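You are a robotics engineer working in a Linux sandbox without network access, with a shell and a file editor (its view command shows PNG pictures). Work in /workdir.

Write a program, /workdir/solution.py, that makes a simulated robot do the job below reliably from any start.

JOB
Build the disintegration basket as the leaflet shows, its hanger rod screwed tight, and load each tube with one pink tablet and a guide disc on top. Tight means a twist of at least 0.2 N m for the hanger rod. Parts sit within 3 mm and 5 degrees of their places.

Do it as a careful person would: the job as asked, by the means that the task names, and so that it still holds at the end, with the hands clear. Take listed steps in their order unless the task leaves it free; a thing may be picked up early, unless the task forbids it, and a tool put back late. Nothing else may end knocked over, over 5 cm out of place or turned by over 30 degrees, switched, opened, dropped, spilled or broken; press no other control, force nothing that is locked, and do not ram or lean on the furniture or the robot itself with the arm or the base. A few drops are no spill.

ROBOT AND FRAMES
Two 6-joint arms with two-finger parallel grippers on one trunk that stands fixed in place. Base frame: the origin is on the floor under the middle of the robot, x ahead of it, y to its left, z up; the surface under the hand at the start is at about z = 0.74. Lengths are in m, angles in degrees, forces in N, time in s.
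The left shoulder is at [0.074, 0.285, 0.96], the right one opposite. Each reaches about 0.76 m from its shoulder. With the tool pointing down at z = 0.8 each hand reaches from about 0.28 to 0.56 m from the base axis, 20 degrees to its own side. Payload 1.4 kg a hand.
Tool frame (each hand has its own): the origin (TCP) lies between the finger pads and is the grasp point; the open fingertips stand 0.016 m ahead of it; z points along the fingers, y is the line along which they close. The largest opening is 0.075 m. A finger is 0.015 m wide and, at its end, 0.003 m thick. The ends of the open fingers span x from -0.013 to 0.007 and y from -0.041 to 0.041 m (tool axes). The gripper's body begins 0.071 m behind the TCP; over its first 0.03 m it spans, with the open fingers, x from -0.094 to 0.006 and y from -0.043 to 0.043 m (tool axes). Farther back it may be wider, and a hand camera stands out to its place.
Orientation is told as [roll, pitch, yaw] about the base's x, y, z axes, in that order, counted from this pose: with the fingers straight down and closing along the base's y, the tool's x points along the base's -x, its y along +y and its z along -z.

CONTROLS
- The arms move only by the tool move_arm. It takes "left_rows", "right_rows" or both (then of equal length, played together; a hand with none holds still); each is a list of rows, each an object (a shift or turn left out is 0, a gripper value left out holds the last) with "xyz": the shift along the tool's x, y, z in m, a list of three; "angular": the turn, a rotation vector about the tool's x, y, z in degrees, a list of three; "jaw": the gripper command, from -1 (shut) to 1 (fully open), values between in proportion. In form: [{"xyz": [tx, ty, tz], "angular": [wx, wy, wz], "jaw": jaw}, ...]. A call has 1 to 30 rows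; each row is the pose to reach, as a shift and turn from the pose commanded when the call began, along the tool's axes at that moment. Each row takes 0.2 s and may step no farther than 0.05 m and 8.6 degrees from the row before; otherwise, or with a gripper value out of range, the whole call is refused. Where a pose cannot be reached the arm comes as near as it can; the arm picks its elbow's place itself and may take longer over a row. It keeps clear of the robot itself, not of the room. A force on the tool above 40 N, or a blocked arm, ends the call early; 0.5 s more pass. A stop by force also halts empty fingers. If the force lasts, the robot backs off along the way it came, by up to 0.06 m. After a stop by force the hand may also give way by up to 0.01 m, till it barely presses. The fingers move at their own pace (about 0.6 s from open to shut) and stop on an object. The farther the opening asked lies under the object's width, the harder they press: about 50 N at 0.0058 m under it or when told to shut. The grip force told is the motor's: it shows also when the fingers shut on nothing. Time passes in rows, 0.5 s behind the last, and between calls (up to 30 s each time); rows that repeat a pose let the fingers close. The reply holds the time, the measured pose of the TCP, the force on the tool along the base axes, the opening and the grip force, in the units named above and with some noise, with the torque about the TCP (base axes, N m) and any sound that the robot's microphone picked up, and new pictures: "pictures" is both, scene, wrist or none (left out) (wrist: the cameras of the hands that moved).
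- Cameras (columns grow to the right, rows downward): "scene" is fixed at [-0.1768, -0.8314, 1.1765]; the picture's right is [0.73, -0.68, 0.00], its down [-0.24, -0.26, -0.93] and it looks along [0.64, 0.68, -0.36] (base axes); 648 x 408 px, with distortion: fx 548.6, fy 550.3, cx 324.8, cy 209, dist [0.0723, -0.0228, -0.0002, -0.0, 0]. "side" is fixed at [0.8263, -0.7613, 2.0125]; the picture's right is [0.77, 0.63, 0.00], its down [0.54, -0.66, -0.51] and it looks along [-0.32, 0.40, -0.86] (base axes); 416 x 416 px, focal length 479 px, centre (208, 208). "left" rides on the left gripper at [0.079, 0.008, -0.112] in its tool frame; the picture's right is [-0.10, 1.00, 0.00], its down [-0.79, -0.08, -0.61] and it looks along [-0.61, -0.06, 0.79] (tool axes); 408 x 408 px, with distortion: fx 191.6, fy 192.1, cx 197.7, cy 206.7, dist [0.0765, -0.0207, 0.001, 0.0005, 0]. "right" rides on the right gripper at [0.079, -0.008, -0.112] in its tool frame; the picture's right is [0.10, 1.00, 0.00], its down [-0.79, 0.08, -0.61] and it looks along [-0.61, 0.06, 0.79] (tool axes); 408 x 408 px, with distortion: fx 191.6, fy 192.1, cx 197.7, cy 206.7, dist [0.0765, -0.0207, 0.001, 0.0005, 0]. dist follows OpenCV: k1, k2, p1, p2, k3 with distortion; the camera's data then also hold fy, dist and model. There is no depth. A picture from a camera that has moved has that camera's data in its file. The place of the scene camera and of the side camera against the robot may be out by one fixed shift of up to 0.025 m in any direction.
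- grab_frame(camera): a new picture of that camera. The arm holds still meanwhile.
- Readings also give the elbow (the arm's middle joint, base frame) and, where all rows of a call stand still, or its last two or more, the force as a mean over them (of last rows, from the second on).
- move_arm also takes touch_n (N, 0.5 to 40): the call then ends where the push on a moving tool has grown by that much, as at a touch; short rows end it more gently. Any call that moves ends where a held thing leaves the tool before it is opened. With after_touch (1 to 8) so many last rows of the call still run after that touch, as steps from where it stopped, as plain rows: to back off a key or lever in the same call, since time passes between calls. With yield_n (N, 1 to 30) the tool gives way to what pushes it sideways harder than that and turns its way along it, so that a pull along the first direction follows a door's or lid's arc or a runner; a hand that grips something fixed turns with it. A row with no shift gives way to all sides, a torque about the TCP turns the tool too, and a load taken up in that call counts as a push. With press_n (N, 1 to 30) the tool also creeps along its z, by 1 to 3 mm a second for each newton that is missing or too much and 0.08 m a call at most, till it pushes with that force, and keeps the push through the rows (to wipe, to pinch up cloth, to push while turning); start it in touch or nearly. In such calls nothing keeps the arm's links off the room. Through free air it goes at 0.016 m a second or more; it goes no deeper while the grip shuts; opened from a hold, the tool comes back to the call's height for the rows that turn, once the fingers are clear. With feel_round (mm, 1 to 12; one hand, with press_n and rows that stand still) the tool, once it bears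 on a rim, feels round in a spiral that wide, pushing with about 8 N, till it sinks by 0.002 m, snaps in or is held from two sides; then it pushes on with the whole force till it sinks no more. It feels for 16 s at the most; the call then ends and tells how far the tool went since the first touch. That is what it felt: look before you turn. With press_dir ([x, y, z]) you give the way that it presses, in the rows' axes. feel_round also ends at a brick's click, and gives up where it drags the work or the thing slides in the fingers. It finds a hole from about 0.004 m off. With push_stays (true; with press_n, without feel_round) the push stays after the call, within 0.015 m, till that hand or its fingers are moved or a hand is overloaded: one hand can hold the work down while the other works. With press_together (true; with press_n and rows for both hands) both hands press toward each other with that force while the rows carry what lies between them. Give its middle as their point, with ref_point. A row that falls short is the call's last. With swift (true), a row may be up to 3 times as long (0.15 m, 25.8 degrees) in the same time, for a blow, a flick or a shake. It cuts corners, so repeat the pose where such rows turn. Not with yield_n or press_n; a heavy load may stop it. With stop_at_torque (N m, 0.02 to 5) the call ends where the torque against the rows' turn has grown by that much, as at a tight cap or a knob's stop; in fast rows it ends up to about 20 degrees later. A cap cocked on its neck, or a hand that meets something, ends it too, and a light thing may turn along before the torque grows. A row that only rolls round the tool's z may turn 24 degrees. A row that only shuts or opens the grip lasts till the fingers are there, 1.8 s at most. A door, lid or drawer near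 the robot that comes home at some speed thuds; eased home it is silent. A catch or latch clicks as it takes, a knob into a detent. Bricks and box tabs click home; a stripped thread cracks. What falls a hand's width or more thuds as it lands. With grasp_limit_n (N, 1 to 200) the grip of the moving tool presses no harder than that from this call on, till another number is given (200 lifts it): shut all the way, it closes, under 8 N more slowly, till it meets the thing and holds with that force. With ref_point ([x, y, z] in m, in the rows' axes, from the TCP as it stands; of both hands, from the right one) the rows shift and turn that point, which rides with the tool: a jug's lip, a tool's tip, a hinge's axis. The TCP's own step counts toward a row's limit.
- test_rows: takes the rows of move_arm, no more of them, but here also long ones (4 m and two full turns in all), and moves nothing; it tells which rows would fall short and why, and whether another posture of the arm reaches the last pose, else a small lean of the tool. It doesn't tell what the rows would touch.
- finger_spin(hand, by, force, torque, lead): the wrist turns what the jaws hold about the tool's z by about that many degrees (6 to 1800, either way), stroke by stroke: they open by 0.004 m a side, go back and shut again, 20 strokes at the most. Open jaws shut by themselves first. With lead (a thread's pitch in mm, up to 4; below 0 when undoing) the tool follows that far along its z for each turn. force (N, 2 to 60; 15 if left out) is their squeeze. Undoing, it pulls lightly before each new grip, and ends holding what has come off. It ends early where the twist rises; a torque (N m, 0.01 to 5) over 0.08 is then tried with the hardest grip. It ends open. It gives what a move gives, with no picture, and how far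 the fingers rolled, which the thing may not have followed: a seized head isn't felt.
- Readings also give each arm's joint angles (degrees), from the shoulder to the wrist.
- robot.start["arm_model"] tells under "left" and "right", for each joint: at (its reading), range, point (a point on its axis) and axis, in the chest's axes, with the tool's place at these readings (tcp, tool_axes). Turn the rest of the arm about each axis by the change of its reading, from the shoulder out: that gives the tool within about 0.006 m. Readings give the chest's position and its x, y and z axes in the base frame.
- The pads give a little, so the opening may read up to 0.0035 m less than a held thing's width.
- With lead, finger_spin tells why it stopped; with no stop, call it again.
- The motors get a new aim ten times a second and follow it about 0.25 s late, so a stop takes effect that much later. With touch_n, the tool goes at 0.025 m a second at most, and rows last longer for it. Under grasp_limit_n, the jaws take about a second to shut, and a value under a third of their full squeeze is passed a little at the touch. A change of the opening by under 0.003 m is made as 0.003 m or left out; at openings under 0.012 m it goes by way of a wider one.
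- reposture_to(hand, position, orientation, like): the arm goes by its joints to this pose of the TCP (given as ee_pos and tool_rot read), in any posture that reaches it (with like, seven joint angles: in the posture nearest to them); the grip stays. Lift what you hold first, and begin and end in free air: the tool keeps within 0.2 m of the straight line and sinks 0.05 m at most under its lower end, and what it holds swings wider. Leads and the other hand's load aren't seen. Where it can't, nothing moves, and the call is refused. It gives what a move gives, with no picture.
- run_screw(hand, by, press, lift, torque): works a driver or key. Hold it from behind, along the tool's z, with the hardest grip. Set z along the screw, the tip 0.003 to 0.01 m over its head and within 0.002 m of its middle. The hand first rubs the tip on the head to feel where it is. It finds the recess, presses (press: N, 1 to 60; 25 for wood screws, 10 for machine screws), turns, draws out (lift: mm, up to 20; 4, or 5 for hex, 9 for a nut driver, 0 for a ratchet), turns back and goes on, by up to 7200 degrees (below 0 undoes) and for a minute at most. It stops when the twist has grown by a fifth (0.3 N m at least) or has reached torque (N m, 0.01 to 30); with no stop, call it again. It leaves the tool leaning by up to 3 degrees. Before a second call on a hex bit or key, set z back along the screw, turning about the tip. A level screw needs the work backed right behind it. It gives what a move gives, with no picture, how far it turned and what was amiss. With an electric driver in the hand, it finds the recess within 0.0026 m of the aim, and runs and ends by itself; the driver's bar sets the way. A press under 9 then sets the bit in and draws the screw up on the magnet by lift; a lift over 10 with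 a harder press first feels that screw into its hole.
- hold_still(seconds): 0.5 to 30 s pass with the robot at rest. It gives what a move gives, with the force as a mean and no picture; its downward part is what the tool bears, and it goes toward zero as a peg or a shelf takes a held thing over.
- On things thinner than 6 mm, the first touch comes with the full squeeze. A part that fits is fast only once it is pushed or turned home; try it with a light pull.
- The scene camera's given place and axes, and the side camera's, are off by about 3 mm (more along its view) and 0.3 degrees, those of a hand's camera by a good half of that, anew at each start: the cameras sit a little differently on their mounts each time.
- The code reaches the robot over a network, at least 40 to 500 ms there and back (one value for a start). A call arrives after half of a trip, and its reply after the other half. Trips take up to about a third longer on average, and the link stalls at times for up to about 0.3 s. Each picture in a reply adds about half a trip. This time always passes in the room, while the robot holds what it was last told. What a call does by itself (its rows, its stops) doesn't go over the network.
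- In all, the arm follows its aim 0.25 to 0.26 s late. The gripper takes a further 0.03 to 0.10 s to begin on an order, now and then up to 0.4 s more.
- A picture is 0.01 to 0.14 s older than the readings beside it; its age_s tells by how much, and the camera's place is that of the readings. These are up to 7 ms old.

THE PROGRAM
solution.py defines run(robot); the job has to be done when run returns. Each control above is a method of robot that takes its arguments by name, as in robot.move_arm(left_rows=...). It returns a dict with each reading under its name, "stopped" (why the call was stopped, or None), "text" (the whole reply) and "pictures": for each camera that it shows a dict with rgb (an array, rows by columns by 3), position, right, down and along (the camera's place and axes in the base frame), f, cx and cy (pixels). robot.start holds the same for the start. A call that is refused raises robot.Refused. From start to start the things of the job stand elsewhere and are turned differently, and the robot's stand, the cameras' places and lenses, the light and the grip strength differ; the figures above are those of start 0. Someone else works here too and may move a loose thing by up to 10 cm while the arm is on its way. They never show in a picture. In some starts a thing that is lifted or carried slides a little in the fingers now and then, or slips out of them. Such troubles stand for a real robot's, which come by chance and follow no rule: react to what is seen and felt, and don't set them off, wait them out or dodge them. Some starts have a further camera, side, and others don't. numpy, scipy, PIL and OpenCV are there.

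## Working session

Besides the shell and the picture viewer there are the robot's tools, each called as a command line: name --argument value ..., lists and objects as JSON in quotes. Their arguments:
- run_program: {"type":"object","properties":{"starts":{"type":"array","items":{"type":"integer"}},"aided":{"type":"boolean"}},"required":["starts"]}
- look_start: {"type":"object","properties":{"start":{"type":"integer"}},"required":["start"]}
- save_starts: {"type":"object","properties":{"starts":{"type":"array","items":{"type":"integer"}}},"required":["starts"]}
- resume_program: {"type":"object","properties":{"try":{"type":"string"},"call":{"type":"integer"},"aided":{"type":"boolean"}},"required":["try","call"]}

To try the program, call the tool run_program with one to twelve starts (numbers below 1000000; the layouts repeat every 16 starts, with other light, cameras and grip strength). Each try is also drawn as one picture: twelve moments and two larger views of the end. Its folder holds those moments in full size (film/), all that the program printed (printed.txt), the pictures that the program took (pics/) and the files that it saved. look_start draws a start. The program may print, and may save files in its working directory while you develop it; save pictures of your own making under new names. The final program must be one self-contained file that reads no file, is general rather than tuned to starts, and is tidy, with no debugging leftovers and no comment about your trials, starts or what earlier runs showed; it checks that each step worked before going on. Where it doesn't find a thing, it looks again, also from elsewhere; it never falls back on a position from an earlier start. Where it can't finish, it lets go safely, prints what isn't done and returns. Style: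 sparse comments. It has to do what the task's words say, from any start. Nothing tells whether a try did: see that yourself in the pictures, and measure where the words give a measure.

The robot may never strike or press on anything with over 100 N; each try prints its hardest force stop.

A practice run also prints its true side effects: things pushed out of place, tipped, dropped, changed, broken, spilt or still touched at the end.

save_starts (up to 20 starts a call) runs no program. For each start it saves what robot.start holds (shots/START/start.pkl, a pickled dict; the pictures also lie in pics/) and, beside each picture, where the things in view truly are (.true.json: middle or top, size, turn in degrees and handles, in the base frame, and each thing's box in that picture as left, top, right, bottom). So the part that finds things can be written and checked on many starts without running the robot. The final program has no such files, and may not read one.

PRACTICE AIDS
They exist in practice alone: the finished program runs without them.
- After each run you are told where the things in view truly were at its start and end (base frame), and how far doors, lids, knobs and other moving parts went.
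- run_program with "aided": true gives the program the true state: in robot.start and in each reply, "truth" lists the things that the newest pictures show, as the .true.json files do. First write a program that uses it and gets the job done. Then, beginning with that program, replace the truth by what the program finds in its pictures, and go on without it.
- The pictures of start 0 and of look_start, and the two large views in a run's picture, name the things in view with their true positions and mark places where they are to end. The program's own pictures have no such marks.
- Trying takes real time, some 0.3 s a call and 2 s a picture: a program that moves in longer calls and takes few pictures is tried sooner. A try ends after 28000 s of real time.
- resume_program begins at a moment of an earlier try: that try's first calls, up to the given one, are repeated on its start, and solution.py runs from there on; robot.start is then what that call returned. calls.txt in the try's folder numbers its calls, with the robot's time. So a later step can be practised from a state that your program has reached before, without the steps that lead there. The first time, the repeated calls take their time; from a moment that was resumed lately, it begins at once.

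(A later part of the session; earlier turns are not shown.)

```bash
cd /workdir && cat src/p3_arm.py src/p4_calib.py
```

```text
# ---------------------------------------------------------------- moving

RUN_UP = np.array([0.8, 0, 0, 0, 0.8, 0.8]) * DEG
SWING_PLAY = 0.3 * DEG
STIFFNESS = np.array([80, 80, 80, 40, 10, 10])
LEVERS = np.array([0.5, 0.55, 0.4, 0.25, 0.2, 0.05])
MOST_LEAD = np.repeat([16 * MM, 4 * DEG], 3)


def straight(start, end, step):
    """Poses along a straight line, without its start."""
    move = untwist(inv(start) @ end)
    count = int(max(norm(move[:3]) / step, norm(move[3:]) / (170 * DEG * step))) + 1
    return start @ twist(move * np.linspace(0, 1, count + 1)[1:, None])


def eased(joints, paces):
    """Rows along a path of joint angles, none longer than the pace at its place; the arm swings if that changes fast."""
    gone = np.r_[0, np.cumsum(norm(np.diff(joints, axis=0) * LEVERS))]
    paces = (paces + 0.4 * abs(gone[:, None] - gone)).min(1)
    time = np.r_[0, np.cumsum(2 * np.diff(gone) / (paces[1:] + paces[:-1]))]
    ticks = np.linspace(0, time[-1], int(time[-1]) + 2)[1:]
    return np.transpose([np.interp(ticks, time, angles) for angles in joints.T])


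class Arm:
    """An arm whose true joint angles are its readings plus offsets that the camera finds."""

    def __init__(self, robot, side):
        self.robot, self.side = robot, side
        self.outward = 1 if side == 'left' else -1
        self.told_root = np.array(robot.start['chest position']) + [0.06, 0.3 * self.outward, 0]
        self.root, self.offset, self.mount = at(self.told_root), np.zeros(6), CAMERA_MOUNT[side]
        self.reading, self.slack = np.zeros(6), 0.
        self.take(robot.start)
        self.aim, self.lead, self.aim_in_doubt = self.reading, np.zeros(6), False
        self.hold, self.held = None, None
        self.bench_colour = np.ones(3, np.float32)

    def take(self, reply):
        self.reply = reply
        roll, pitch, yaw = np.array(reply[self.side + '_tool_rot']) * DEG
        read = at(reply[self.side + '_ee_pos'] - self.told_root) @ rot(Z, yaw) @ rot(Y, pitch) @ rot(X, roll) @ DOWN
        before, self.reading = self.reading, inverse(read)
        if np.isnan(self.reading).any():
            self.reading[1:4] = np.array(reply[self.side + '_joint angles'])[[1, 3, 4]] * DEG
        self.slack = np.clip(self.slack + self.reading[0] - before[0], 0, SWING_PLAY)
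        self.opening = reply[self.side + '_width']

    def to_true(self, reading):
        return reading + self.offset + sag(reading)

    def to_reading(self, q):
        return q - self.offset - sag(q - self.offset)

    @property
    def joints(self):
        return self.to_true(self.reading) - [self.slack, 0, 0, 0, 0, 0]

    @property
    def tool(self):
        return self.pose(self.joints)

    def pose(self, q):
        return self.root @ forward(q)

    def solve(self, T, margin=3 * DEG, stretch=0.):
        """True joint angles for tool poses, NaN where out of reach."""
        q = inverse(inv(self.root) @ T, stretch)
        read = self.to_reading(q)
        fine = ((read > JOINT_LOW + margin) & (read < JOINT_HIGH - margin)).all(-1) & (read[..., 2] > ELBOW_BEND + margin)
        return np.where(fine[..., None], q, np.nan)

    def reaches(self, T, margin=3 * DEG):
        return ~np.isnan(self.solve(T, margin)[..., 0])

    def station(self, swing, radius, height, lean):
        """The joint angles that hold the hand at this radius from the arm's root, swung inward by so many degrees."""
        foot = at(self.root[:3, 3] * [1, 1, 0]) @ rot(Z, -self.outward * swing * DEG)
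        return self.solve(foot @ shift(radius, 0, height) @ facing(0, lean * DEG))

    def play(self, aims, opening=None, pace=0.04, look=False, **options):
        """Runs through joint aims, at least one row each. A stop is left in self.stopped."""
        path = [self.aim]
        for q in aims:
            fine = forward(np.linspace(path[-1], q, 13))
            steps = untwist(inv(fine[:-1]) @ fine[1:])
            length = max(12 * norm(steps[:, :3]).max(), 12 * norm(steps[:, 3:]).max() / (190 * DEG), norm((q - path[-1]) * LEVERS) / 2)
            count = int(length / pace) + 1
            path += list(np.linspace(path[-1], q, count + 1)[1:])
        jaw = {} if opening is None else {'jaw': float(np.clip(2 * opening / MAX_OPENING - 1, -1, 1))}
        for first in range(1, len(path), 20):
            part = np.array(path[first:first + 20])
            moves = untwist(inv(forward(self.aim)) @ forward(part))
            rows = [{'xyz': m[:3].tolist(), 'angular': (m[3:] / DEG).tolist(), **jaw} for m in moves]
            if look and first + 20 >= len(path):
                options['pictures'] = 'wrist'
            self.take(self.robot.move_arm(**{self.side + '_rows': rows}, **options))
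            self.stopped = self.reply['stopped'] or next((key for key in self.reply if 'out of reach' in key), None)
            self.aim = self.reading if self.stopped else part[-1]
            if self.stopped:
                self.aim_in_doubt = True
                break

    def look(self):
        pictures = self.reply.get('pictures') or {}
        if self.side not in pictures:
            pictures = self.robot.grab_frame(camera=self.side)['pictures']
        return View(self, pictures[self.side])

    def travel(self, waypoints, **options):
        """Goes through true joint angles. The joints that bear no weight end from one side, so that their play lies alike."""
        *aims, goal = self.to_reading(np.array(waypoints))
        ending = [goal + RUN_UP] * 2 + [goal + RUN_UP / 2, goal, goal]
        self.play(aims + ending, **options)
        miss = untwist(inv(forward(goal)) @ forward(self.reading))
        if (norm(miss[:3]) > 12 * MM or norm(miss[3:]) > 2.5 * DEG) and not self.stopped:
            if self.aim_in_doubt:
                self.aim = self.reading
            self.play(ending, **options)
        self.aim_in_doubt = bool(self.stopped)
        self.slack = 0.
        self.take_lead()

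    def take_lead(self):
        """Aims ahead from now on by what the hand now falls short."""
        self.lead = -self.miss(self.pose(self.to_true(self.aim)))
        self.lead[3:] *= norm(self.lead[3:]) > 0.7 * DEG

    @property
    def load(self):
        """Balls round what the hand holds, in the tool's frame."""
        return np.pad(carry(self.hold, self.held.kind.balls[:, :3]), ((0, 0), (0, 1))) if self.held else np.zeros((0, 4))

    def foot(self, tool):
        """The foot of what the hand holds, or else the TCP, for a tool pose."""
        return (tool @ self.hold @ shift(z=self.held.kind.bottom) if self.held else tool)[..., :3, 3]

    def miss(self, tool):
        """How far the foot is shifted, and the hand turned, from where this tool pose has them."""
        return np.r_[self.foot(self.tool) - self.foot(tool), untwist(self.tool @ inv(tool))[3:]]

    def glide(self, tools, pace=0.012, **options):
        """Goes straight through near poses, aiming ahead by what friction and load held back in the last free moves."""
        feet = self.foot(tools)
        ends = [self.pose(self.to_true(self.aim)), *(at(feet) @ twist(self.lead) @ at(-feet) @ tools)]
        line = np.vstack([straight(a, b, 0.85 * pace) for a, b in zip(ends, ends[1:])])
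        path = self.to_reading(self.solve(line, -2 * DEG, 15 * MM))
        if np.isnan(path).any():
            raise Setback('out of reach')
        self.play([*path, path[-1]], pace=pace, **options)
        print('   glide', self.miss(tools[-1]) / ([MM] * 3 + [DEG] * 3), 'lead', self.lead / ([MM] * 3 + [DEG] * 3), round(self.slack / DEG, 2), self.reply[self.side + '_wrist_force'], self.stopped or '')  #D

    def push(self, *tools):
        """A short move that may be in touch with something."""
        self.glide(np.array(tools))
        self.check()

    def check(self):
        if self.stopped:
            raise Setback(f'the {self.side} arm was stopped: {self.stopped}')

    def creep(self, *tools):
        """A short move through free air, which teaches how far to aim ahead."""
        self.push(*tools)
        miss = self.miss(tools[-1])
        swing = np.cross([0, 0, 1], self.tool[:3, 3] - self.root[:3, 3])
        aside = miss[:3] @ unit(swing)
        play = (SWING_PLAY * (aside < 0) - self.slack) * (abs(aside) > 0.4 * MM)
        step = np.r_[play * swing - miss[:3], -miss[3:] * (norm(miss[3:]) > 0.7 * DEG)]
        self.lead = np.clip(self.lead + 0.75 * step, -MOST_LEAD, MOST_LEAD)

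    def settle(self, tool, within=0.6 * MM, tries=8, height_within=2 * MM):
        """Comes down to a pose again and again until it is met; friction then acts as in the descent that follows."""
        for _ in range(tries):
            miss = self.miss(tool)
            if norm(miss[:2]) < within and abs(miss[2]) < height_within:
                return
            self.creep(*shift(z=np.array([11, 7, 4, 2, 0.8, 0]) * MM) @ tool)

    def pressing(self, depth):
        """The shift of the aim that makes the soft joints press straight down."""
        q = self.joints
        motion = (self.foot(self.pose(q + 1e-5 * np.eye(6))) - self.foot(self.pose(q))) * 1e5
        give = motion.T @ (motion[:, 2] / STIFFNESS)
        return at(-depth * give / give[2])

    def sink(self, tool, depths, most):
        """Goes down under a pose by steps, until it is held up by more than most; it then presses and does not slide."""
        held_up = 0.
        for step, depth in zip(np.diff(depths, prepend=0), depths):
            held_up = (held_up + min(step, 3 * MM)) * (held_up > 1.2 * MM)
            self.push(self.pressing(held_up) @ shift(z=held_up - depth) @ tool)
            held_up = self.miss(tool)[2] + depth
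            if held_up > most:
                break

    def stir(self, tool, radii):
        """Circles round a pose, an eighth of a turn for each radius, and ends in the middle."""
        self.push(*[rot(Z, k * 45 * DEG) @ shift(radius) @ rot(Z, -k * 45 * DEG) @ tool for k, radius in enumerate(radii)], tool)

    def descend(self, tool, heights):
        for height in heights:
            self.creep(shift(z=height) @ tool)

    def rise(self, height):
        self.push(shift(z=height + 4 * MM) @ self.tool)

    def jaws(self, opening, rows=3, **options):
        self.play([self.aim] * rows, opening, **options)


# ---------------------------------------------------------------- the stand and the arms' calibration

def match_plate(image, cell, hole_radius, scale=1.):
    """Best match of a white plate with six holes in a plan view: score, row, column and turn."""
    half = int(0.058 * scale / cell)
    x, y = np.mgrid[-half:half + 1, -half:half + 1] * cell / scale
    best = (-1, 0, 0, 0)
    for turn in np.arange(-30, 30, 6) * DEG:
        template = np.hypot(x, y) < PLATE_R
        for hole in carry(rot(Z, turn), HOLES):
            template &= np.hypot(x - hole[0], y - hole[1]) > hole_radius
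        scores = cv2.matchTemplate(image, template.astype(np.float32), cv2.TM_CCOEFF_NORMED)
        _, score, _, (column, row) = cv2.minMaxLoc(scores)
        best = max(best, (score, row + half, column + half, turn))
    return best


def spot_base(view):
    """Finds the lower plate on its teal stand in a picture whose pose may be several degrees out."""
    teal = is_teal(view.rgb) & (view.open_sky > 0)
    count, _, stats, centres = cv2.connectedComponentsWithStats(teal.astype(np.uint8))
    if count < 2 or stats[1:, 4].max() < 200:
        return None
    middle = view.at_height(centres[1 + stats[1:, 4].argmax()], PLATE_Z - 0.01)
    steps = np.arange(-0.12, 0.12, 0.002)
    image = view.plan(view.rgb[..., 0], middle[0] + steps, middle[1] + steps, PLATE_Z)[0]
    (score, row, column, turn), scale = max((match_plate(image, 0.002, 13.5 * MM, s), s) for s in (0.84, 0.92, 1, 1.09, 1.19))
    if score < 0.55:
        return None
    place = view.eye + ([middle[0] + steps[row], middle[1] + steps[column], PLATE_Z] - view.eye) / scale
    rough = Fit([view], base_shape, at(place) @ rot(Z, turn), slack(20, 20, 5, 5), (4, 3, 2))
    fits = [Fit([view], base_shape, rough.pose @ rot(Z, k * 60 * DEG), slack(20, 20, 8, 8), (2, 1.5)) for k in (-1, 0, 1)]
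    best = max(fits, key=lambda fit: fit.count)
    return best if best.quality > 0.6 and best.count > 110 else None


def spot_fingertip(views):
    """Where the end of the shut fingers lies, as seen from the camera that took these pictures."""
    guess = inv(CAMERA_MOUNT[views[0].arm.side]) @ at(FINGERTIP)
    views = [copy.copy(view) for view in views]
    for view in views:
        view.pose, view.eye, view.open_sky = np.eye(4), np.zeros(3), np.ones_like(view.open_sky)
    fits = [Fit(views, fingertip_shape, guess @ shift(0, y * MM, z * MM), [0, 2 * MM, 3 * MM, 0, 0, 0])
            for y in (-2, 0, 2) for z in (-3, 0, 3)]
    return max(fits, key=lambda fit: fit.count).place


class Calibration:
    """The errors of both arms and the pose of the base, from sightings of the base and of the fingertips."""

    # per arm: pose of the root, joint offsets, pose of the camera on its mount
    PRIOR = np.r_[slack(8, 3, 0.5, 0.01), np.array([0.6, 0.5, 0.5, 2.5, 1.5, 3]) * DEG, slack(1.5, 1.5, 0.2, 0.2)]
    WOBBLE = np.diag(slack(0.3, 0.3, 0.08, 0.08)) ** 2

    def __init__(self, arms, fingertips):
        self.arms, self.sightings = arms, []
        self.toward_tips = unit(np.array(fingertips))
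        self.x = None

    @staticmethod
    def base_pose(x):
        return shift(x[0], x[1], PLATE_Z) @ rot(Z, x[2])

    @property
    def base(self):
        return self.base_pose(self.x)

    def add(self, view, fit):
        turn = bearing(fit.pose[:3, 0])
        if self.x is None:
            self.x = np.r_[fit.place[:2], wrap(turn, np.pi), np.zeros(36)]
        seen, spread = inv(view.pose) @ fit.pose, fit.spread
        if abs(wrap(turn - self.x[2])) > np.pi / 2:
            half_turn = np.array([-1, -1, 1] * 2)
            seen, spread = seen @ rot(Z, np.pi), spread * np.outer(half_turn, half_turn)
        self.sightings.append((self.arms.index(view.arm), view.reading, seen, inv(np.linalg.cholesky(spread + self.WOBBLE))))

    def errors(self, x):
        e = x[3:].reshape(2, 18) * self.PRIOR
        roots = at([arm.told_root for arm in self.arms]) @ twist(e[:, :6])
        return roots, e[:, 6:12], np.array([CAMERA_MOUNT[arm.side] for arm in self.arms]) @ twist(e[:, 12:])

    def solve(self):
        which, readings, seen, whiten = map(np.array, zip(*self.sightings))

        def misses(x):
            roots, offsets, mounts = self.errors(x)
            cameras = roots[which] @ forward(readings + sag(readings) + offsets[which]) @ mounts[which]
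            miss = np.einsum('nij,nj->ni', whiten, untwist(inv(cameras @ seen) @ self.base_pose(x)))
            tips = (unit(carry(inv(mounts), FINGERTIP[None])[:, 0]) - self.toward_tips) / (0.08 * DEG)
            return np.r_[(miss / (1 + (norm(miss)[:, None] / 5) ** 2) ** 0.3).ravel(), tips.ravel(), x[3:]]

        result = least_squares(misses, self.x, x_scale=[0.005, 0.005, 0.01] + [1] * 36, max_nfev=60)
        self.x, self.misses = result.x, result.fun[:6 * len(which)].reshape(-1, 6)
        for arm, *errors in zip(self.arms, *self.errors(self.x)):
            arm.root, arm.offset, arm.mount = errors
```

```bash
cd /workdir && cat src/p5_find.py src/p6_plan.py
```

```text
# ---------------------------------------------------------------- finding things

def balance_colours(views, base):
    """Takes the colour of the bench round the stand as each camera's grey."""
    u, v = grid(np.arange(-0.1, 0.12, 0.01), np.arange(-0.4, 0.4, 0.01))
    points = carry(base, np.c_[u, v, 0 * u + TABLE - PLATE_Z])
    for arm in {view.arm for view in views}:
        own = [view for view in views if view.arm is arm]
        colours = np.vstack([sample(view.rgb, view.pixel(points))[view.shows(points)] for view in own])
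        dull = np.ptp(colours, axis=1) < 0.35 * colours.max(1)
        arm.bench_colour = np.median(colours[dull], 0)
    for view in views:
        for channel in ('colour', 'grey', 'green', 'pink'):
            vars(view).pop(channel, None)


def ring_of(inner, outer, cell):
    half = int(outer / cell)
    radius = np.hypot(*np.mgrid[-half:half + 1, -half:half + 1]) * cell
    return ((radius >= inner) & (radius <= outer)).astype(np.float32)


class Plan:
    """Plan views of a part of the bench, fused from several pictures."""

    CELL = 2 * MM

    def __init__(self, views, frame, near, far, half_width):
        self.views, self.frame = views, frame @ shift(near, -half_width, -frame[2, 3])
        self.shape = int((far - near) / self.CELL), int(2 * half_width / self.CELL)
        self.middle, self.pixels = frame[:3, 3], {}

    def point(self, row, column, z):
        return (self.frame @ shift(row * self.CELL, column * self.CELL, z))[..., :3, 3]

    def cell(self, points):
        return carry(inv(self.frame), np.atleast_2d(points))[..., :2] / self.CELL

    def fuse(self, channel, z):
        """The median of the pictures at a height, of a channel or a function of the view; NaN where none shows it."""
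        if z not in self.pixels:
            cells = np.dstack([*np.indices(self.shape) * self.CELL, np.full(self.shape, z)])
            points = carry(self.frame, cells).astype(np.float32)
            self.pixels[z] = []
            for view in self.views:
                uv = view.pixel(points).astype(np.float32)
                shown = (sample(view.open_sky, uv, cv2.INTER_NEAREST) > 0) & (norm(points - view.eye) < 0.66)
                self.pixels[z].append((uv, shown))
        images = [channel(view) if callable(channel) else getattr(view, channel) for view in self.views]
        stack = np.array([np.where(shown, sample(image, uv), np.nan) for image, (uv, shown) in zip(images, self.pixels[z])])
        stack.sort(0)
        count = (~np.isnan(stack)).sum(0, keepdims=True)
        return sum(np.take_along_axis(stack, k, 0)[0] for k in (np.maximum(count - 1, 0) // 2, count // 2)) / 2

    def peaks(self, score, least, apart):
        score = np.nan_to_num(score, nan=-9)
        rows, columns = np.nonzero((score == ndimage.maximum_filter(score, int(2 * apart / self.CELL) + 1)) & (score > least))
        return sorted(zip(score[rows, columns], rows, columns), reverse=True)

    def rectangles(self, image, length, width, turns, most=1, band=0.012):
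        """Poses on the bench where a rectangle stands out most above its border."""
        half = int((np.hypot(length, width) / 2 + band) / self.CELL)
        u, v = np.mgrid[-half:half + 1, -half:half + 1] * self.CELL
        scores = []
        for turn in turns:
            along, across = u * np.cos(turn) + v * np.sin(turn), v * np.cos(turn) - u * np.sin(turn)
            out = np.maximum(abs(along) - length / 2, abs(across) - width / 2)
            inside, border = (out < 0) & (out > -2 * band), (out > 0) & (out < band)
            scores.append(cv2.filter2D(image, -1, np.float32(inside / inside.sum() - border / border.sum())))
        scores = np.array(scores)
        return [at(self.point(row, column, TABLE)) @ rot(Z, bearing(self.frame[:3, 0]) + turns[scores[:, row, column].argmax()])
                for _, row, column in self.peaks(scores.max(0), 0.03, 0.03)[:most]]

    def patches(self, mask, least):
        """Rectangles (pose, length, width) round the parts of a mask that are wider than least, the largest first."""
        mask = cv2.morphologyEx(mask.astype(np.uint8), cv2.MORPH_OPEN, ring_of(0, least / 2, self.CELL).astype(np.uint8))
        contours = cv2.findContours(mask, cv2.RETR_EXTERNAL, cv2.CHAIN_APPROX_NONE)[0]
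        for contour in sorted(contours, key=cv2.contourArea, reverse=True):
            (row, column), size, turn = cv2.minAreaRect(contour[..., ::-1].copy())
            yield (at(self.point(row, column, TABLE)) @ rot(Z, bearing(self.frame[:3, 0]) + turn * DEG),
                   *(np.array(size) + 1) * self.CELL)

    def mean_over(self, image, inner, outer):
        """The mean over a ring round each cell."""
        ring = ring_of(inner, outer, self.CELL)
        return cv2.filter2D(image, -1, ring / ring.sum())


def lying(place, direction):
    return at(place) @ rot(Z, direction) @ rot(Y, np.pi / 2)


def best_views(views, place, most=6):
    return sorted((view for view in views if view.shows(place)[0]), key=lambda view: norm(view.eye - place))[:most]


def find_tubes(plan):
    layers = [np.nan_to_num(plan.fuse('green', TABLE + z)) for z in (0.013, 0.04, 0.066)]
    upright = np.minimum.reduce([plan.mean_over(layer, 0, 9 * MM) for layer in layers])
    top = np.nan_to_num(plan.fuse('grey', TABLE + TUBE_LEN), nan=1)
    rim = plan.mean_over(top, 10.5 * MM, 13.5 * MM) - np.maximum(plan.mean_over(top, 5 * MM, 8 * MM), plan.mean_over(top, 16 * MM, 19 * MM))
    peaks = plan.peaks(upright, 0.018, 0.015)[:20] + plan.peaks(rim * (upright > 0.02), 0.04, 0.015)[:10]
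    guesses = [(at(plan.point(row, column, TABLE + TUBE_LEN / 2 + 2 * MM)), slack(15, 4, 0.5, 0.01)) for _, row, column in peaks]
    low = plan.mean_over(layers[0], 0, 7 * MM)
    turns = np.arange(0, 180, 10) * DEG

    def moved(along, across, turn):
        row, column = carry(rot(Z, turn), np.array([[along, across, 0]]))[0, :2] / plan.CELL
        return cv2.warpAffine(low, np.array([[1, 0, -column], [0, 1, -row]]), low.shape[::-1])

    flat = np.array([np.minimum.reduce([moved(along, 0, turn) for along in (-0.029, -0.01, 0.01, 0.029)])
                     - sum(np.maximum(moved(0, across, turn), 0) for across in (-0.024, 0.024)) / 2 for turn in turns])
    for _, row, column in plan.peaks(flat.max(0), 0.018, 0.02)[:12]:
        direction = bearing(plan.frame[:3, 0]) + turns[flat[:, row, column].argmax()]
        guesses.append((lying(plan.point(row, column, TABLE + TUBE_R), direction), np.array([2, 10, 10, 140, 30, 0.1]) * MM))
    return [Fit(best_views(plan.views, guess[:3, 3]), tube_shape, guess, room, (6, 4, 3, 2, 1.5))
            for guess, room in guesses if best_views(plan.views, guess[:3, 3])]


def find_tablets(plan):
    pink = np.fmax.reduce([plan.fuse('pink', TABLE + z) for z in (0.004, 0.011, 0.018)])
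    pink = np.nan_to_num(pink)
    score = plan.mean_over(pink, 0, 4 * MM) - plan.mean_over(np.maximum(pink, 0), 14 * MM, 18 * MM)
    fits = []
    for _, row, column in plan.peaks(score, 0.1, 0.008)[:20]:
        place = plan.point(row, column, TABLE + 0.006)
        if best_views(plan.views, place):
            fits.append(Fit(best_views(plan.views, place), tablet_shape, at(place), slack(10, 6, 1, 0.01), (5, 3, 2, 1.5)))
    return fits


def find_discs(plan):
    fits = []
    for z in (TABLE + 0.0235, TABLE + DISC_THICK):
        grey = np.nan_to_num(plan.fuse('grey', z), nan=1)
        brightest = cv2.dilate(plan.mean_over(grey, 0, 3 * MM), ring_of(20 * MM, 23 * MM, plan.CELL).astype(np.uint8))
        for _, row, column in plan.peaks(plan.mean_over(grey, 0, 9 * MM) - brightest, 0.15, 0.012)[:14]:
            place = plan.point(row, column, z - DISC_THICK / 2)
            if best_views(plan.views, place):
                fits.append(Fit(best_views(plan.views, place), disc_shape, at(place), slack(6, 1.5, 0.5, 0.01), (3, 2, 1.5)))
    return fits


def find_lid(plan):
    fits = []
    grey = np.nan_to_num(plan.fuse('grey', TABLE + LID_THICK), nan=1)
    places = plan.point(*np.indices(plan.shape), TABLE)
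    grey[norm((places - plan.middle)[..., :2]) < 0.065] = 0.7
    for _ in range(3):
        _, row, column, turn = match_plate(grey, plan.CELL, 11 * MM)
        guess = at(plan.point(row, column, TABLE + LID_THICK)) @ rot(Z, bearing(plan.frame[:3, 0]) + turn)
        grey[norm((places - guess[:3, 3])[..., :2]) < PLATE_R] = 0.7
        if best_views(plan.views, guess[:3, 3]):
            fits.append(Fit(best_views(plan.views, guess[:3, 3]), lid_shape, guess, slack(6, 2, 1, 6)))
    return fits


def find_disc_rack(plan, discs):
    """The dark rack under the row of discs."""
    dark = -np.clip(np.nan_to_num(plan.fuse('grey', TABLE + 0.004), nan=1), 0.5, 1.05)
    guesses = plan.rectangles(dark, *DISC_RACK[:2], np.arange(0, 180, 3) * DEG, 3)
    if len(discs) > 1:
        a, b = max(itertools.combinations(discs, 2), key=lambda pair: norm(pair[0] - pair[1]))
        guesses += [at([*(a + b)[:2] / 2, TABLE]) @ rot(Z, bearing(a - b)) @ shift(y=side * RAIL_OFFSET) for side in (-1, 1)]
    fits = [Fit(best_views(plan.views, guess[:3, 3]), box_shape(DISC_RACK), guess @ shift(z=DISC_RACK[2] / 2), slack(4, 1, 0.1, 3), (3, 2, 1.5))
            for guess in guesses if best_views(plan.views, guess[:3, 3])]
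    best = max(fits, key=lambda fit: fit.quality + 0.1 * sum(norm(disc - fit.place) < 0.13 for disc in discs), default=None)
    return best and at([*best.place[:2], TABLE]) @ rot(Z, bearing(best.pose[:3, 0]))


def find_leaflet_foot(plan):
    """The middle of the leaflet's lower edge, with x pointing behind it."""
    grey = np.clip(np.nan_to_num(plan.fuse('grey', TABLE + 0.003), nan=1), 0.9, 1.5)
    grey[:int(plan.cell(plan.middle)[0, 0] + 0.06 / plan.CELL)] = 1
    u, v = np.mgrid[-110:111, -110:111] * plan.CELL
    best = (0, 0, 0, 0)
    for turn in np.arange(-30, 30.1, 1.5) * DEG:
        behind, along = u * np.cos(turn) + v * np.sin(turn), v * np.cos(turn) - u * np.sin(turn)
        step = np.sign(behind) * (abs(behind) < 0.012) * (abs(along) < 0.21)
        _, score, _, (column, row) = cv2.minMaxLoc(cv2.filter2D(grey, -1, np.float32(step / abs(step).sum())))
        best = max(best, (score, row, column, turn))
    return at(plan.point(best[1], best[2], TABLE)) @ rot(Z, bearing(plan.frame[:3, 0]) + best[3]) if best[0] > 0.06 else None


def find_holder(plan):
    top = np.nan_to_num(plan.fuse('grey', TABLE + HOLDER[2]), nan=1)
    foot = np.nan_to_num(plan.fuse('grey', TABLE + 0.004), nan=1)
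    grey = np.clip(np.maximum(top, foot), 0.5, 1.1)
    block = plan.mean_over(grey, 0.05, 0.065) - plan.mean_over(grey, 0, 0.026)
    hole = np.minimum(plan.mean_over(top, 0.011, 0.02), 0.85) - plan.mean_over(top, 0, 0.005)
    away = norm((plan.point(*np.indices(plan.shape), TABLE) - plan.middle)[..., :2])
    fits = []
    for _, row, column in plan.peaks((np.minimum(hole, 0.4 * block) + 0.2 * hole) * (away > 0.1) * (away < 0.45), 0.02, 0.015)[:16]:
        guess = at(plan.point(row, column, TABLE + HOLDER[2] / 2))
        views = best_views(plan.views, guess[:3, 3], 5)
        fits += [Fit(views, box_shape(HOLDER), guess @ rot(Z, turn), slack(4, 1, 0.1, 10), (3, 2, 1.5))
                 for turn in np.arange(0, 90, 15) * DEG if views]
    return fits


# ---------------------------------------------------------------- what stands on the bench

class Solid:
    """A box about its middle, or a cylinder along its z. One that does not bear only marks room to keep out of."""

    def __init__(self, pose, size, is_round=False, bears=True):
        self.pose, self.half, self.is_round, self.bears = pose, np.array(size) / 2, is_round, bears

    def distance(self, points):
        local = abs((points - self.pose[:3, 3]) @ self.pose[:3, :3])
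        x, y, z = local[..., 0] - self.half[0], local[..., 1] - self.half[1], local[..., 2] - self.half[2]
        if self.is_round:
            x, y = np.hypot(local[..., 0], local[..., 1]) - self.half[0], -1.
        outside = np.sqrt(np.maximum(x, 0) ** 2 + np.maximum(y, 0) ** 2 + np.maximum(z, 0) ** 2)
        return outside + np.minimum(np.maximum(np.maximum(x, y), z), 0)


def block(foot, length, width, height, bears=True):
    return Solid(foot @ shift(z=height / 2), (length, width, height), bears=bears)


def post(foot, radius, height):
    return Solid(foot @ shift(z=height / 2), (2 * radius, 2 * radius, height), True)


def clearance(solids, tools, balls, far=0.03):
    """For each tool pose, the smallest gap (up to far) between balls that ride on it and the bench or the solids."""
    points = carry(tools, balls[:, :3])
    gap = np.minimum((points[..., 2] - balls[:, 3]).min(-1) - TABLE, far)
    for group in np.array_split(np.argsort(balls[:, 2]), min(4, len(balls))):
        middle = balls[group, :3].mean(0)
        bound = (norm(balls[group, :3] - middle) + balls[group, 3]).max()
        middles = carry(tools, middle[None])[..., 0, :]
        for solid in solids:
            near = solid.distance(middles) < bound + gap
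            if near.any():
                gap[near] = np.minimum(gap[near], (solid.distance(points[near][:, group]) - balls[group, 3]).min(-1))
    return gap


def sight_room(solids, place, toward):
    """How widely the line of sight that leaves a place in some direction passes the solids."""
    line = place + unit(toward)[..., None, :] * np.arange(0.025, 0.09, 0.008)[:, None]
    return np.minimum.reduce([solid.distance(line).min(-1) for solid in solids])


def grip(lean, height, ahead=0., deep=9 * MM):
    """The tool in a thing's frame: the point (ahead, deep) of the fingers lies on the thing's axis at this height."""
    return shift(z=height) @ facing(0, lean * DEG) @ shift(-ahead, 0, -deep)


def tip_grip(lean, lowest):
    """A grip with the lowest corner of the fingers at a given height, and near the thing's axis."""
    tool = grip(lean, 0, min(lean / 6, 4) * MM, 14 * MM)
    return shift(z=lowest - carry(tool, FINGER)[:, 2].min()) @ tool


class Kind:
    """A kind of part: its cylinders (radius, bottom, top), how it looks, and the grips that suit it, each with a cost.
    The jaws close on it to shut at the least, so that a tablet on its edge is not crushed."""

    def __init__(self, name, parts, width, shape, grips, spins=24, reversible=True, lift=0.035, squeeze=25, shut=0.,
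                 depth_slack=0.15 * MM):
        self.name, self.parts, self.width, self.shape = name, parts, width, shape
        self.lift, self.squeeze, self.shut, self.depth_slack = lift, squeeze, shut, depth_slack
        self.apart = 0.05 if not reversible else 0.85 * width
        self.bottom, self.top = min(low for _, low, _ in parts), max(high for _, _, high in parts)
        self.grips, self.grip_costs = map(np.array, zip(*grips))
        self.turns = rot(Z, np.arange(spins) * 2 * np.pi / spins)
        if reversible:
            self.turns = np.vstack([self.turns, rot(X, np.pi) @ self.turns])
        rings = [circle((0, 0, z), radius, 8 + 10 * (radius > 0.02), np.zeros(3))[0] for radius, low, high in parts
                 for z in np.linspace(low, high, int((high - low) / 0.02) + 2)]
        self.balls = np.pad(np.vstack(rings), ((0, 0), (0, 1)))

    def solids(self, pose):
        return [post(pose @ shift(z=low), radius, high - low) for radius, low, high in self.parts]


LEANS = range(0, 61, 5)
TUBE = Kind('tube', [(TUBE_R, -TUBE_LEN / 2, TUBE_LEN / 2)], 2 * TUBE_R, tube_shape,
            [(grip(lean, TUBE_LEN / 2 - depth * MM), cost) for lean in range(-70, 76, 5)
             for depth, cost in ((2, 1.5), (12, 0), (26, 0.3)) if lean > 0 or lean % 10 == 0], spins=36)
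LID = Kind('top plate', [(PLATE_R, -LID_THICK, 0), (HUB_R, 0, HUB_HEIGHT)], 2 * HUB_R, lid_shape,
           [(rot(Z, spin * DEG) @ tip_grip(lean, 2.5 * MM), 0) for lean in LEANS for spin in range(0, 60, 10)],
           spins=6, reversible=False, depth_slack=MM)
ROD = Kind('rod', [(ROD_R, -ROD_LEN, KNOB_HEIGHT + BUTTON_HEIGHT), (KNOB_R, 0, KNOB_HEIGHT)], 2 * KNOB_R, rod_shape,
           [(grip(lean, 9 * MM), 0) for lean in LEANS], spins=36, reversible=False, lift=0.05, squeeze=50)
TABLET = Kind('tablet', [(TABLET_R, -TABLET_THICK / 2, TABLET_THICK / 2)], 2 * TABLET_R, tablet_shape,
              [(tip_grip(lean, -1.7 * MM), 0) for lean in LEANS], spins=36, squeeze=20, shut=7.5 * MM)
DISC = Kind('disc', [(DISC_R, -DISC_THICK / 2, DISC_THICK / 2)], 2 * DISC_R, disc_shape,
            [(tip_grip(lean, 0.5 * MM), lean / 12) for lean in LEANS], spins=36, squeeze=40, depth_slack=0.6 * MM)


class Thing:
    def __init__(self, kind, pose, merit=1.):
        self.kind, self.pose, self.merit = kind, pose, merit
        self.in_lee = None  # whether the basket, once it stands, puts it out of easy reach

    @property
    def place(self):
        return self.pose[:3, 3]

    @property
    def solids(self):
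        return self.kind.solids(self.pose)


def furniture(plan, base, things):
    """The stand, the racks, the leaflet and other blocks on the bench."""
    foot = base @ shift(z=TABLE - PLATE_Z)
    solids = [block(foot, 0.14, 0.14, 0.012), block(foot, 0.112, 0.112, 0.019), post(foot, PLATE_R, PLATE_Z - TABLE),
              post(base, 0.004, 0.016)]
    for pose, length, width in itertools.islice(plan.patches(plan.fuse(lambda view: np.float32(is_blue(view.colour)), TABLE + 0.008) > 0.5, 0.04), 1):
        solids += [block(pose, length, width, 0.008), block(pose, length - 0.045, width - 0.045, 0.015, False)]
    discs = [thing.place for thing in things if thing.kind is DISC]
    rack = find_disc_rack(plan, discs)
    if rack is not None:
        rail = RAIL_OFFSET * np.sign(sum(np.sign((disc - rack[:3, 3]) @ rack[:3, 1]) for disc in discs) + 0.5)
        solids += [block(rack, *DISC_RACK), block(rack @ shift(y=rail), DISC_RACK[0], 0.017, 0.014),
                   block(rack @ shift(y=-rail), DISC_RACK[0], 0.012, 0.014)]
    leaflet = find_leaflet_foot(plan)
    if leaflet is not None:
        solids.append(block(leaflet @ rot(Y, 28 * DEG) @ shift(0.1, 0, -0.01), 0.2, 0.45, 0.32, False))
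    places = plan.point(*np.indices(plan.shape), TABLE)
    dark = cv2.morphologyEx(np.uint8(plan.fuse('grey', TABLE + 0.004) < 0.76), cv2.MORPH_CLOSE, np.ones((7, 7))) > 0
    dark &= (np.minimum.reduce([solid.distance(places) for solid in solids]) > 0.03) & (abs(carry(inv(foot), places)[..., 0]) < 0.19)
    blocks = [block(pose, length, width, 0.1, False) for pose, length, width in plan.patches(dark, 0.04) if max(length, width) > 0.11]
    solids += [solid for solid in blocks if all(solid.distance(thing.place) > 0 for thing in things)]
    return solids


# ---------------------------------------------------------------- planning

BODY = [block(shift(-0.02), 0.32, 0.44, 1.4), block(shift(), 0.325, 0.87, 0.92),
        *(post(shift(0.06, y), 0.075, 1.01) for y in (-0.3, 0.3))]
FOREARM_BALLS = np.array([[0, 0, -z, 0.04] for z in (0, 0.05, 0.1)])


def stretch_cost(q):
    """High where the elbow is nearly straight, and the arm follows its aim badly."""
    return (20 * DEG / (q[..., 2] - ELBOW_BEND)) ** 1.5


class Goal:
    """Where a thing is to be taken or let go; the hand comes straight down to it from rise above.
    After failures, other postures are preferred."""

    def __init__(self, kind, pose, solids, rise, gape, sight_cost=0, failures=0):
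        self.kind, self.pose, self.solids, self.rise, self.gape = kind, pose, solids, rise, gape
        self.sight_cost = sight_cost
        self.whim, self.taste = min(2 * failures, 4), np.random.default_rng(failures).normal(0, 1.5, 6)
        self.tables = {}

    def judge(self, arm, tools):
        """The cost of each tool pose: infinite where it is out of reach or something is in the way."""
        costs = np.full(len(tools), np.inf)
        q, q_above = arm.solve(tools), arm.solve(shift(z=self.rise) @ tools)
        which = np.flatnonzero(~np.isnan(q + q_above).any(-1))
        hand = hand_balls(self.kind.width + self.gape)
        solids = self.solids + BODY
        which = which[clearance(solids + self.kind.solids(self.pose), tools[which], hand, 0.001) > 0.5 * MM]
        lifts = shift(z=np.r_[0.006, np.arange(0.025, self.rise + 0.015, 0.025)])
        gap = clearance(solids, lifts[:, None] @ tools[which], hand, 0.012).min(0)
        body_gap = clearance(solids, lifts[:, None] @ tools[which], PALM, 0.025).min(0)
        body_gap = np.minimum(body_gap, clearance(self.solids, arm.root @ link_frames(q[which])[1], FOREARM_BALLS))
        q, stretch = q[which], np.maximum(stretch_cost(q), stretch_cost(q_above))[which]
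        eye = (tools[which] @ arm.mount)[:, :3, 3] - self.pose[:3, 3]
        cost = (0.008 / np.maximum(gap, 1e-4) + 0.02 / np.maximum(body_gap, 1e-4) + stretch
                + (abs(q[:, 4:]) / [1.3, 1.7]).sum(1) ** 2 + 2 * np.maximum(0.5 - unit(eye)[:, 2], 0) / 0.3)
        cost += self.sight_cost * np.clip(1.5 - 2.5 * sight_room(solids, self.pose[:3, 3], eye) / self.kind.width, 0, 1)
        cost += self.whim * np.cos(q @ self.taste) ** 2
        costs[which] = np.where((gap > 1 * MM) & (body_gap > 4 * MM), cost, np.inf)
        return costs

    def options(self, arm, grips):
        """For each grip, the lowest cost and the tool pose that has it."""
        tools = self.pose @ self.kind.turns[None] @ grips[:, None]
        costs = self.judge(arm, tools.reshape(-1, 4, 4)).reshape(tools.shape[:2])
        return costs.min(1), tools[np.arange(len(grips)), costs.argmin(1)]

    def table(self, arm):
        if arm not in self.tables:
            self.tables[arm] = self.options(arm, self.kind.grips)
        return self.tables[arm]


def best_leg(arms, start, end):
    """The best way to carry a thing from one goal to another in one grip."""
    legs = []
    for arm in arms:
        (there, picks), (back, places) = start.table(arm), end.table(arm)
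        costs = there + back + start.kind.grip_costs
        k = costs.argmin()
        legs.append(SimpleNamespace(cost=costs[k], arm=arm, pick=picks[k], place=places[k], end=end))
    return min(legs, key=lambda leg: leg.cost)


def first_leg(arms, start, end, rests):
    """The first leg of the cheapest journey, which may set the thing down once or twice to take it anew."""
    best = best_leg(arms, start, end)
    cost, stop_cost = best.cost, 6
    if cost > 14:
        firsts = [leg for leg in (best_leg(arms, start, rest) for rest in rests) if leg.cost < np.inf]
        lasts = [(best_leg(arms, rest, end).cost, rest) for rest in rests]
        for leg in firsts:
            onward = min(last + (0 if rest is leg.end else stop_cost + best_leg(arms, leg.end, rest).cost)
                         for last, rest in lasts)
            if leg.cost + stop_cost + onward < cost:
                best, cost = leg, leg.cost + stop_cost + onward
    return best if cost < np.inf else None


def odd_leg(arms, start, rests, random):
    """The best leg to a rest among many grips that lie a little beside the usual ones, if there is any."""
    beside = random.uniform([-3 * MM, 0, -4.5 * MM, 0, -3 * DEG, 0], [3 * MM, 0, 0, 0, 3 * DEG, 0], (2500, 6))
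    grips = rot(Z, random.uniform(0, 10 * DEG, len(beside))) @ random.choice(start.kind.grips, len(beside)) @ twist(beside)
    legs = []
    for arm in arms:
        there, picks = start.options(arm, grips)
        there += norm(beside[:, :3]) / MM
        best = np.argsort(there)[:20]
        for rest in rests:
            back, places = rest.options(arm, grips[best])
            legs += [SimpleNamespace(cost=there[k] + cost, arm=arm, pick=picks[k], place=place, end=rest)
                     for k, cost, place in zip(best, back, places) if there[k] + cost < np.inf]
    return min(legs, key=lambda leg: leg.cost, default=None)


def free_spots(arms, solids, base, count=4):
    """Open places on the bench in easy reach of an arm."""
    u, v = grid(np.arange(-0.18, 0.1, 0.015), np.arange(-0.45, 0.45, 0.015))
    places = carry(base, np.c_[u, v, 0 * u + TABLE - PLATE_Z])
    room = np.minimum.reduce([solid.distance(places) for solid in solids + BODY])
    reach = np.array([norm((places - arm.root[:3, 3])[:, :2]) for arm in arms])
    merit = np.minimum(room, 0.08) - 0.4 * np.maximum(abs(reach - 0.38).min(0) - 0.05, 0) - 0.03 * reach.max(0)
    spots = []
    for k in np.argsort(-merit):
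        if len(spots) < count and room[k] > 0.03 and all(norm(places[k] - spot) > 0.09 for spot in spots):
            spots.append(places[k])
    return spots


def rests_for(kind, spots, solids):
    """Ways to set a thing down for a new grip."""
    height = -kind.bottom
    poses = [at(spot) @ shift(z=height + drop) for spot in spots for drop in ((0, 0.009) if height < 0.006 else (0,))]
    if kind is TUBE:
        poses += [lying(spot + [0, 0, TUBE_R], turn * DEG) for spot in spots for turn in range(0, 180, 30)]
    return [Goal(kind, pose, solids, kind.lift, 0.01) for pose in poses
            if min(solid.distance(carry(pose, kind.balls[:, :3])).min() for solid in solids) > 0.012]
```

```bash
cd /workdir && cat src/p7_site.py
```

```text
# ---------------------------------------------------------------- the workplace

PARK = (-30, 0.2, 1.0, 0)
SURVEY = [(-15, 0.26, 0.98, 0), (12, 0.26, 0.98, 0), (42, 0.26, 0.98, 0),
          (45, 0.44, 0.98, 15), (28, 0.44, 0.98, 15), (10, 0.44, 0.98, 15), (-10, 0.44, 0.98, 15)]
ELSEWHERE = [(0, 0.19, 0.95, -15), (30, 0.19, 0.95, -15), (55, 0.3, 0.98, 0),
             (48, 0.55, 0.97, 32), (34, 0.55, 0.97, 32), (20, 0.55, 0.97, 32), (4, 0.55, 0.97, 32), (-14, 0.55, 0.97, 32)]
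OWN_WIDTH = 0.45  # to either side of the stand; what lies farther out is likely somebody else's
AMPLE_ROOM, LEAST_ROOM = 40 * MM, 15 * MM
SEATS = {TUBE: at(HOLES) @ shift(z=TUBE_LEN / 2 - POCKET_DEPTH),
         LID: shift(z=np.array([LID_TOP])),
         ROD: shift(z=np.array([HUB_TOP + 4 * MM])),
         TABLET: at(HOLES) @ shift(z=LID_TOP + 8 * MM),
         DISC: at(HOLES) @ shift(z=LID_TOP + DISC_THICK / 2)}
FINDERS = {TUBE: find_tubes, LID: find_lid, ROD: find_holder, DISC: find_discs, TABLET: find_tablets}


class Workplace:
    """The arms, and what they have seen of the bench."""

    def __init__(self, robot):
        self.robot = robot
        self.arms = [Arm(robot, side) for side in ('left', 'right')]
        self.active = None
        self.base = None
        self.fixed, self.loose, self.fitted = [], [], []
        self.furniture, self.fences, self.holder = [], [], None
        self.empty = {kind: list(range(len(seats))) for kind, seats in SEATS.items()}
        self.failures = []

    @property
    def wanted(self):
        return {kind: len(seats) for kind, seats in self.empty.items()}

    @property
    def rod_in_holder(self):
        return at([*self.holder.place[:2], TABLE + HOLDER_FLOOR + ROD_LEN])

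    def failures_of(self, kind, place):
        return sum(other is kind and norm((spot - place)[:2]) < 0.012 for other, spot in self.failures)

    def on_base(self, place):
        return norm((place - self.base[:3, 3])[:2]) < PLATE_R + 5 * MM

    def on_bench(self, place):
        """Whether a place is well behind the front edge of the bench."""
        return (place - self.base[:3, 3]) @ self.base[:3, 0] > -0.2

    def solids(self, but=None):
        return self.fixed + self.fences + [solid for thing in self.loose + self.fitted if thing is not but for solid in thing.solids]

    def other_hand(self, arm):
        return post(at(self.arms[arm is self.arms[0]].tool[:3, 3] - [0, 0, 0.03]), 0.11, 0.4)

    def room(self, arm, joints, solids, opening, far=0.04):
        frames = [arm.root @ frame for frame in link_frames(joints)]
        riding = np.vstack([hand_balls(opening), arm.load])
        return np.minimum(clearance(solids + BODY, frames[3], riding, far), clearance(solids, frames[1], FOREARM_BALLS, far))

    def go(self, arm, goal, opening=None, look=False):
        """Takes the arm to these joint angles by the shortest of a few ways that is clear."""
        if np.isnan(goal).any():
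            raise Setback('out of reach')
        if self.active not in (None, arm):
            self.park()
        self.active = arm
        solids = self.solids() + [self.other_hand(arm)]
        last_width = arm.opening if opening is None else opening

        def raised(q):
            above = arm.solve(shift(z=np.array([0.03, 0.06, 0.1, 0.15])) @ arm.pose(q))
            back = [[q - [0, angle, 0, 0, 0, 0]] for angle in (0.1, 0.2, 0.35, 0.55)]
            return [[]] + [[p] for p in above if not np.isnan(p).any()] + back

        def gaps(joints, far):
            return np.concatenate([self.room(arm, half, solids, width, far) for half, width
                                   in zip(np.array_split(joints, 2), (max(arm.opening, last_width), last_width))])

        ways = [np.array([arm.joints] + up + down + [goal]) for up in raised(arm.joints) for down in raised(goal)]
        tried = []
        for way in sorted(ways, key=lambda way: norm(np.diff(forward(way)[:, :3, 3], axis=0)).sum() + 0.02 * len(way)):
            joints = np.vstack([np.linspace(a, b, int(abs(a - b).max() / 0.025) + 2) for a, b in zip(way, way[1:])])
            gap = gaps(joints, AMPLE_ROOM)
            gone = np.r_[0, np.cumsum(norm(np.diff(forward(joints)[:, :3, 3], axis=0)))]
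            short, tight = ((np.minimum(room, np.minimum(gap[0] + slope * gone, gap[-1] + slope * (gone[-1] - gone))) - gap).max()
                            for room, slope in ((AMPLE_ROOM, 0.3), (LEAST_ROOM, 0.1)))
            tried.append((short + 3 * tight, tight, joints))
            if tried[-1][0] < 5 * MM + 0.2 * MM * len(tried):
                break
        _, tight, joints = min(tried, key=lambda way: way[0])
        print('  go', arm.side, len(tried), round(_ * 1e3), round(tight * 1e3), (arm.pose(goal)[:3, 3] * 1e3).round(), (goal / DEG).round())  #D
        if tight > 6 * MM or gap[-1] < 0:
            raise Setback('no clear way')
        corners = (joints[:, None] == joints).all(-1).sum(1) > 1
        corners[[0, -1]] = True
        arm.travel(eased(joints, np.clip(gaps(joints, 0.08) * np.where(corners, 0.4, 1), 0.015, 0.08)), opening=opening, look=look)
        arm.check()
        return arm.look() if look else None

    def park(self):
        arm, self.active = self.active, None
        self.go(arm, arm.station(*PARK))
        self.active = None

    def survey(self, stations, aside=0):
        views = []
        for arm in sorted(self.arms, key=lambda arm: arm is not self.active):
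            for swing, *rest in stations:
                with suppress(Setback):
                    views.append(self.go(arm, arm.station(swing + aside, *rest), 0, look=True))
        return views

    def calibration_poses(self, arm, view, base, count=6):
        """Postures of wide variety, well above the bench, from which the camera sees the base."""
        random = np.random.default_rng(0)
        places = base[:3, 3] + random.uniform([-0.25, -0.2, 0.14], [0.03, 0.2, 0.3], (40000, 3))
        yaw, lean, roll = random.uniform([-2.5, -1, -0.6], [2.5, 0.6, 0.6], (40000, 3)).T
        tools = at(places) @ rot(Z, yaw) @ rot(Y, lean) @ rot(X, roll) @ DOWN
        q = arm.solve(tools, 6 * DEG)
        seen = carry(inv(tools @ arm.mount), base[None, :3, 3])[:, 0]
        uv = view.image_of(seen) - view.centre
        good = (abs(q[:, 0]) < 1.2) & (norm(seen) < 0.34) & (abs(uv - [0, -105]) < [120, 45]).all(1)
        q, tools = q[good], tools[good]
        behind = block(base @ shift(x=0.28), 0.4, 2, 1)
        q = q[clearance([block(base, 2, 2, 0.12), behind, *BODY, self.other_hand(arm)], tools, hand_balls(0)[::3]) > 0.01]
        chosen = [arm.joints]
        for _ in range(count if len(q) else 0):
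            chosen.append(q[norm((q[:, None] - chosen) * [3, 2, 2, 1, 1, 0.6]).min(1).argmax()])
        return sorted(chosen[1:], key=lambda q: q[5])

    def calibrate(self, views):
        """Finds the base and the errors of the arms. Returns the views with those taken on the way."""
        calibration = Calibration(self.arms, [spot_fingertip([view for view in views if view.arm is arm]) for arm in self.arms])

        def add(view):
            fit = spot_base(view)
            if fit:
                calibration.add(view, fit)
            return view

        for view in views:
            add(view)
        if not calibration.sightings:
            raise Setback('the lower plate was not found')
        calibration.solve()
        base = calibration.base
        self.fixed = [block(base @ shift(z=-0.02), 0.6, 1.4, 0.13), block(base @ shift(x=0.34), 0.3, 0.7, 0.22)]
        for arm in self.arms[::-1]:
            own = next(view for view in views if view.arm is arm)
            for q in self.calibration_poses(arm, own, base):
                with suppress(Setback):
                    views.append(add(self.go(arm, q, look=True)))
        calibration.solve()
        print('calibration', len(calibration.sightings), norm(calibration.misses).round(1), calibration.x[:3], [a.offset / DEG for a in self.arms])  #D
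        self.calibration = calibration  #D
        self.base = calibration.base
        for view in views:
            view.update()
        balance_colours(views, self.base)
        return views

    def support(self, pose, kind, reach=0.008):
        """How far up a thing has to go to rest on the bench or the furniture; None if that is more than reach either way."""
        lifts = np.arange(-reach, reach, 0.25 * MM)
        balls = kind.balls * [0.25, 0.25, 1, 1] if is_upright(pose) else kind.balls
        free = clearance([solid for solid in self.fixed if solid.bears], shift(z=lifts) @ pose, balls) > 0
        return lifts[free.argmax()] if free.any() and not free[0] else None

    def on_support(self, pose, kind, reach=0.008):
        return shift(z=self.support(pose, kind, reach) or 0) @ pose

    def across(self, place):
        return (place - self.base[:3, 3]) @ self.base[:3, 1]

    def merit(self, kind, fit):
        """High for a find that is well seen, lies within the job's part of the bench and rests on something."""
        merit = fit.quality - 3 * max(abs(self.across(fit.place)) - OWN_WIDTH, 0) - self.on_base(fit.place)
        if self.furniture and kind is not ROD:
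            merit -= 0.3 * (self.support(fit.pose, kind) is None)
            merit -= 0.5 * any(solid.distance(fit.place) < 4 * MM for solid in self.fixed if solid.half[2] > 0.015)
        return merit

    def likeliest(self, kind, fits, count):
        """The best of the finds, without those that repeat a better one."""
        things = []
        for thing in sorted((Thing(kind, fit.pose, self.merit(kind, fit)) for fit in fits), key=lambda thing: -thing.merit):
            if thing.merit > 0.15 and all(norm((thing.place - other.place)[:2]) > kind.apart for other in things):
                things.append(thing)
        return sorted(things, key=lambda thing: 0.1 * self.failures_of(kind, thing.place) - thing.merit)[:count]

    def take_stock(self, views, furnish):
        """Finds the things that are still wanted, and if asked also the furniture. Tells whether all were well seen."""
        plan, wanted = Plan(views, self.base, -0.27, 0.36, 0.64), self.wanted
        fits = {kind: FINDERS[kind](plan) for kind, count in wanted.items() if count}
        if furnish:
            self.furniture = []
            things = [thing for kind in fits for thing in self.likeliest(kind, fits[kind], wanted[kind])]
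            self.furniture = furniture(plan, self.base, things)
        if ROD in fits and (furnish or self.holder is None or self.failures_of(ROD, self.holder.place)):
            self.holder = next(iter(self.likeliest(ROD, fits[ROD], 1)), self.holder)
        self.fixed = self.furniture + ([Solid(self.holder.pose, HOLDER)] if self.holder else [])
        things = [thing for kind in fits if kind is not ROD for thing in self.likeliest(kind, fits[kind], wanted[kind])]
        for thing in things:
            thing.pose = self.on_support(thing.pose, thing.kind)
        if wanted[ROD] and self.holder:
            things.append(Thing(ROD, self.rod_in_holder, self.holder.merit))
        for kind in fits:  #D
            print(kind.name, [(round(float(f.merit), 2), *(f.place * 1e3).round().astype(int).tolist()) for f in self.likeliest(kind, fits[kind], wanted[kind] + 2)])  #D
        self.loose = [thing for thing in self.loose if self.on_base(thing.place)] + things
        edges = [side * max([OWN_WIDTH + 0.02] + [side * self.across(thing.place) + 0.07 for thing in things]) for side in (-1, 1)]
        self.fences = [block(self.base @ shift(0.1, edge + 0.3 * np.sign(edge), TABLE - PLATE_Z), 0.5, 0.6, 0.12) for edge in edges]
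        return all(self.in_sight(kind) >= count for kind, count in wanted.items())

    def in_sight(self, kind):
        return sum(thing.kind is kind and thing.merit > 0.35 for thing in self.loose)

    def look_round(self, views=(), furnish=False):
        """Takes stock of the bench, and looks again from elsewhere if something is missing."""
        aside = 7 * np.sin(2.4 * len(self.failures))
        views = list(views) or self.survey(SURVEY, aside)
        self.check_fitted(views)
        if not self.take_stock(views, furnish):
            self.take_stock(views + self.survey(ELSEWHERE, aside), furnish)

    def check_fitted(self, views):
        """While the tubes stand free, sees that none has been knocked out of its pocket."""
        for k in range(len(HOLES) * bool(self.empty[LID])):
            if k not in self.empty[TUBE]:
                tube = min(self.fitted, key=lambda thing: norm(thing.place - (self.base @ SEATS[TUBE][k])[:3, 3]))
                fit = Fit(best_views(views, tube.place + [0, 0, TUBE.top]), rim_shape, tube.pose, slack(1, 1, 0.01, 0.01), (3, 2, 1.5))
                print('  rim', k, round(fit.quality, 2), (fit.place - tube.place) * 1e3)  #D
                if fit.quality < 0.3:
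                    self.fitted.remove(tube)
                    self.empty[TUBE].append(k)
```

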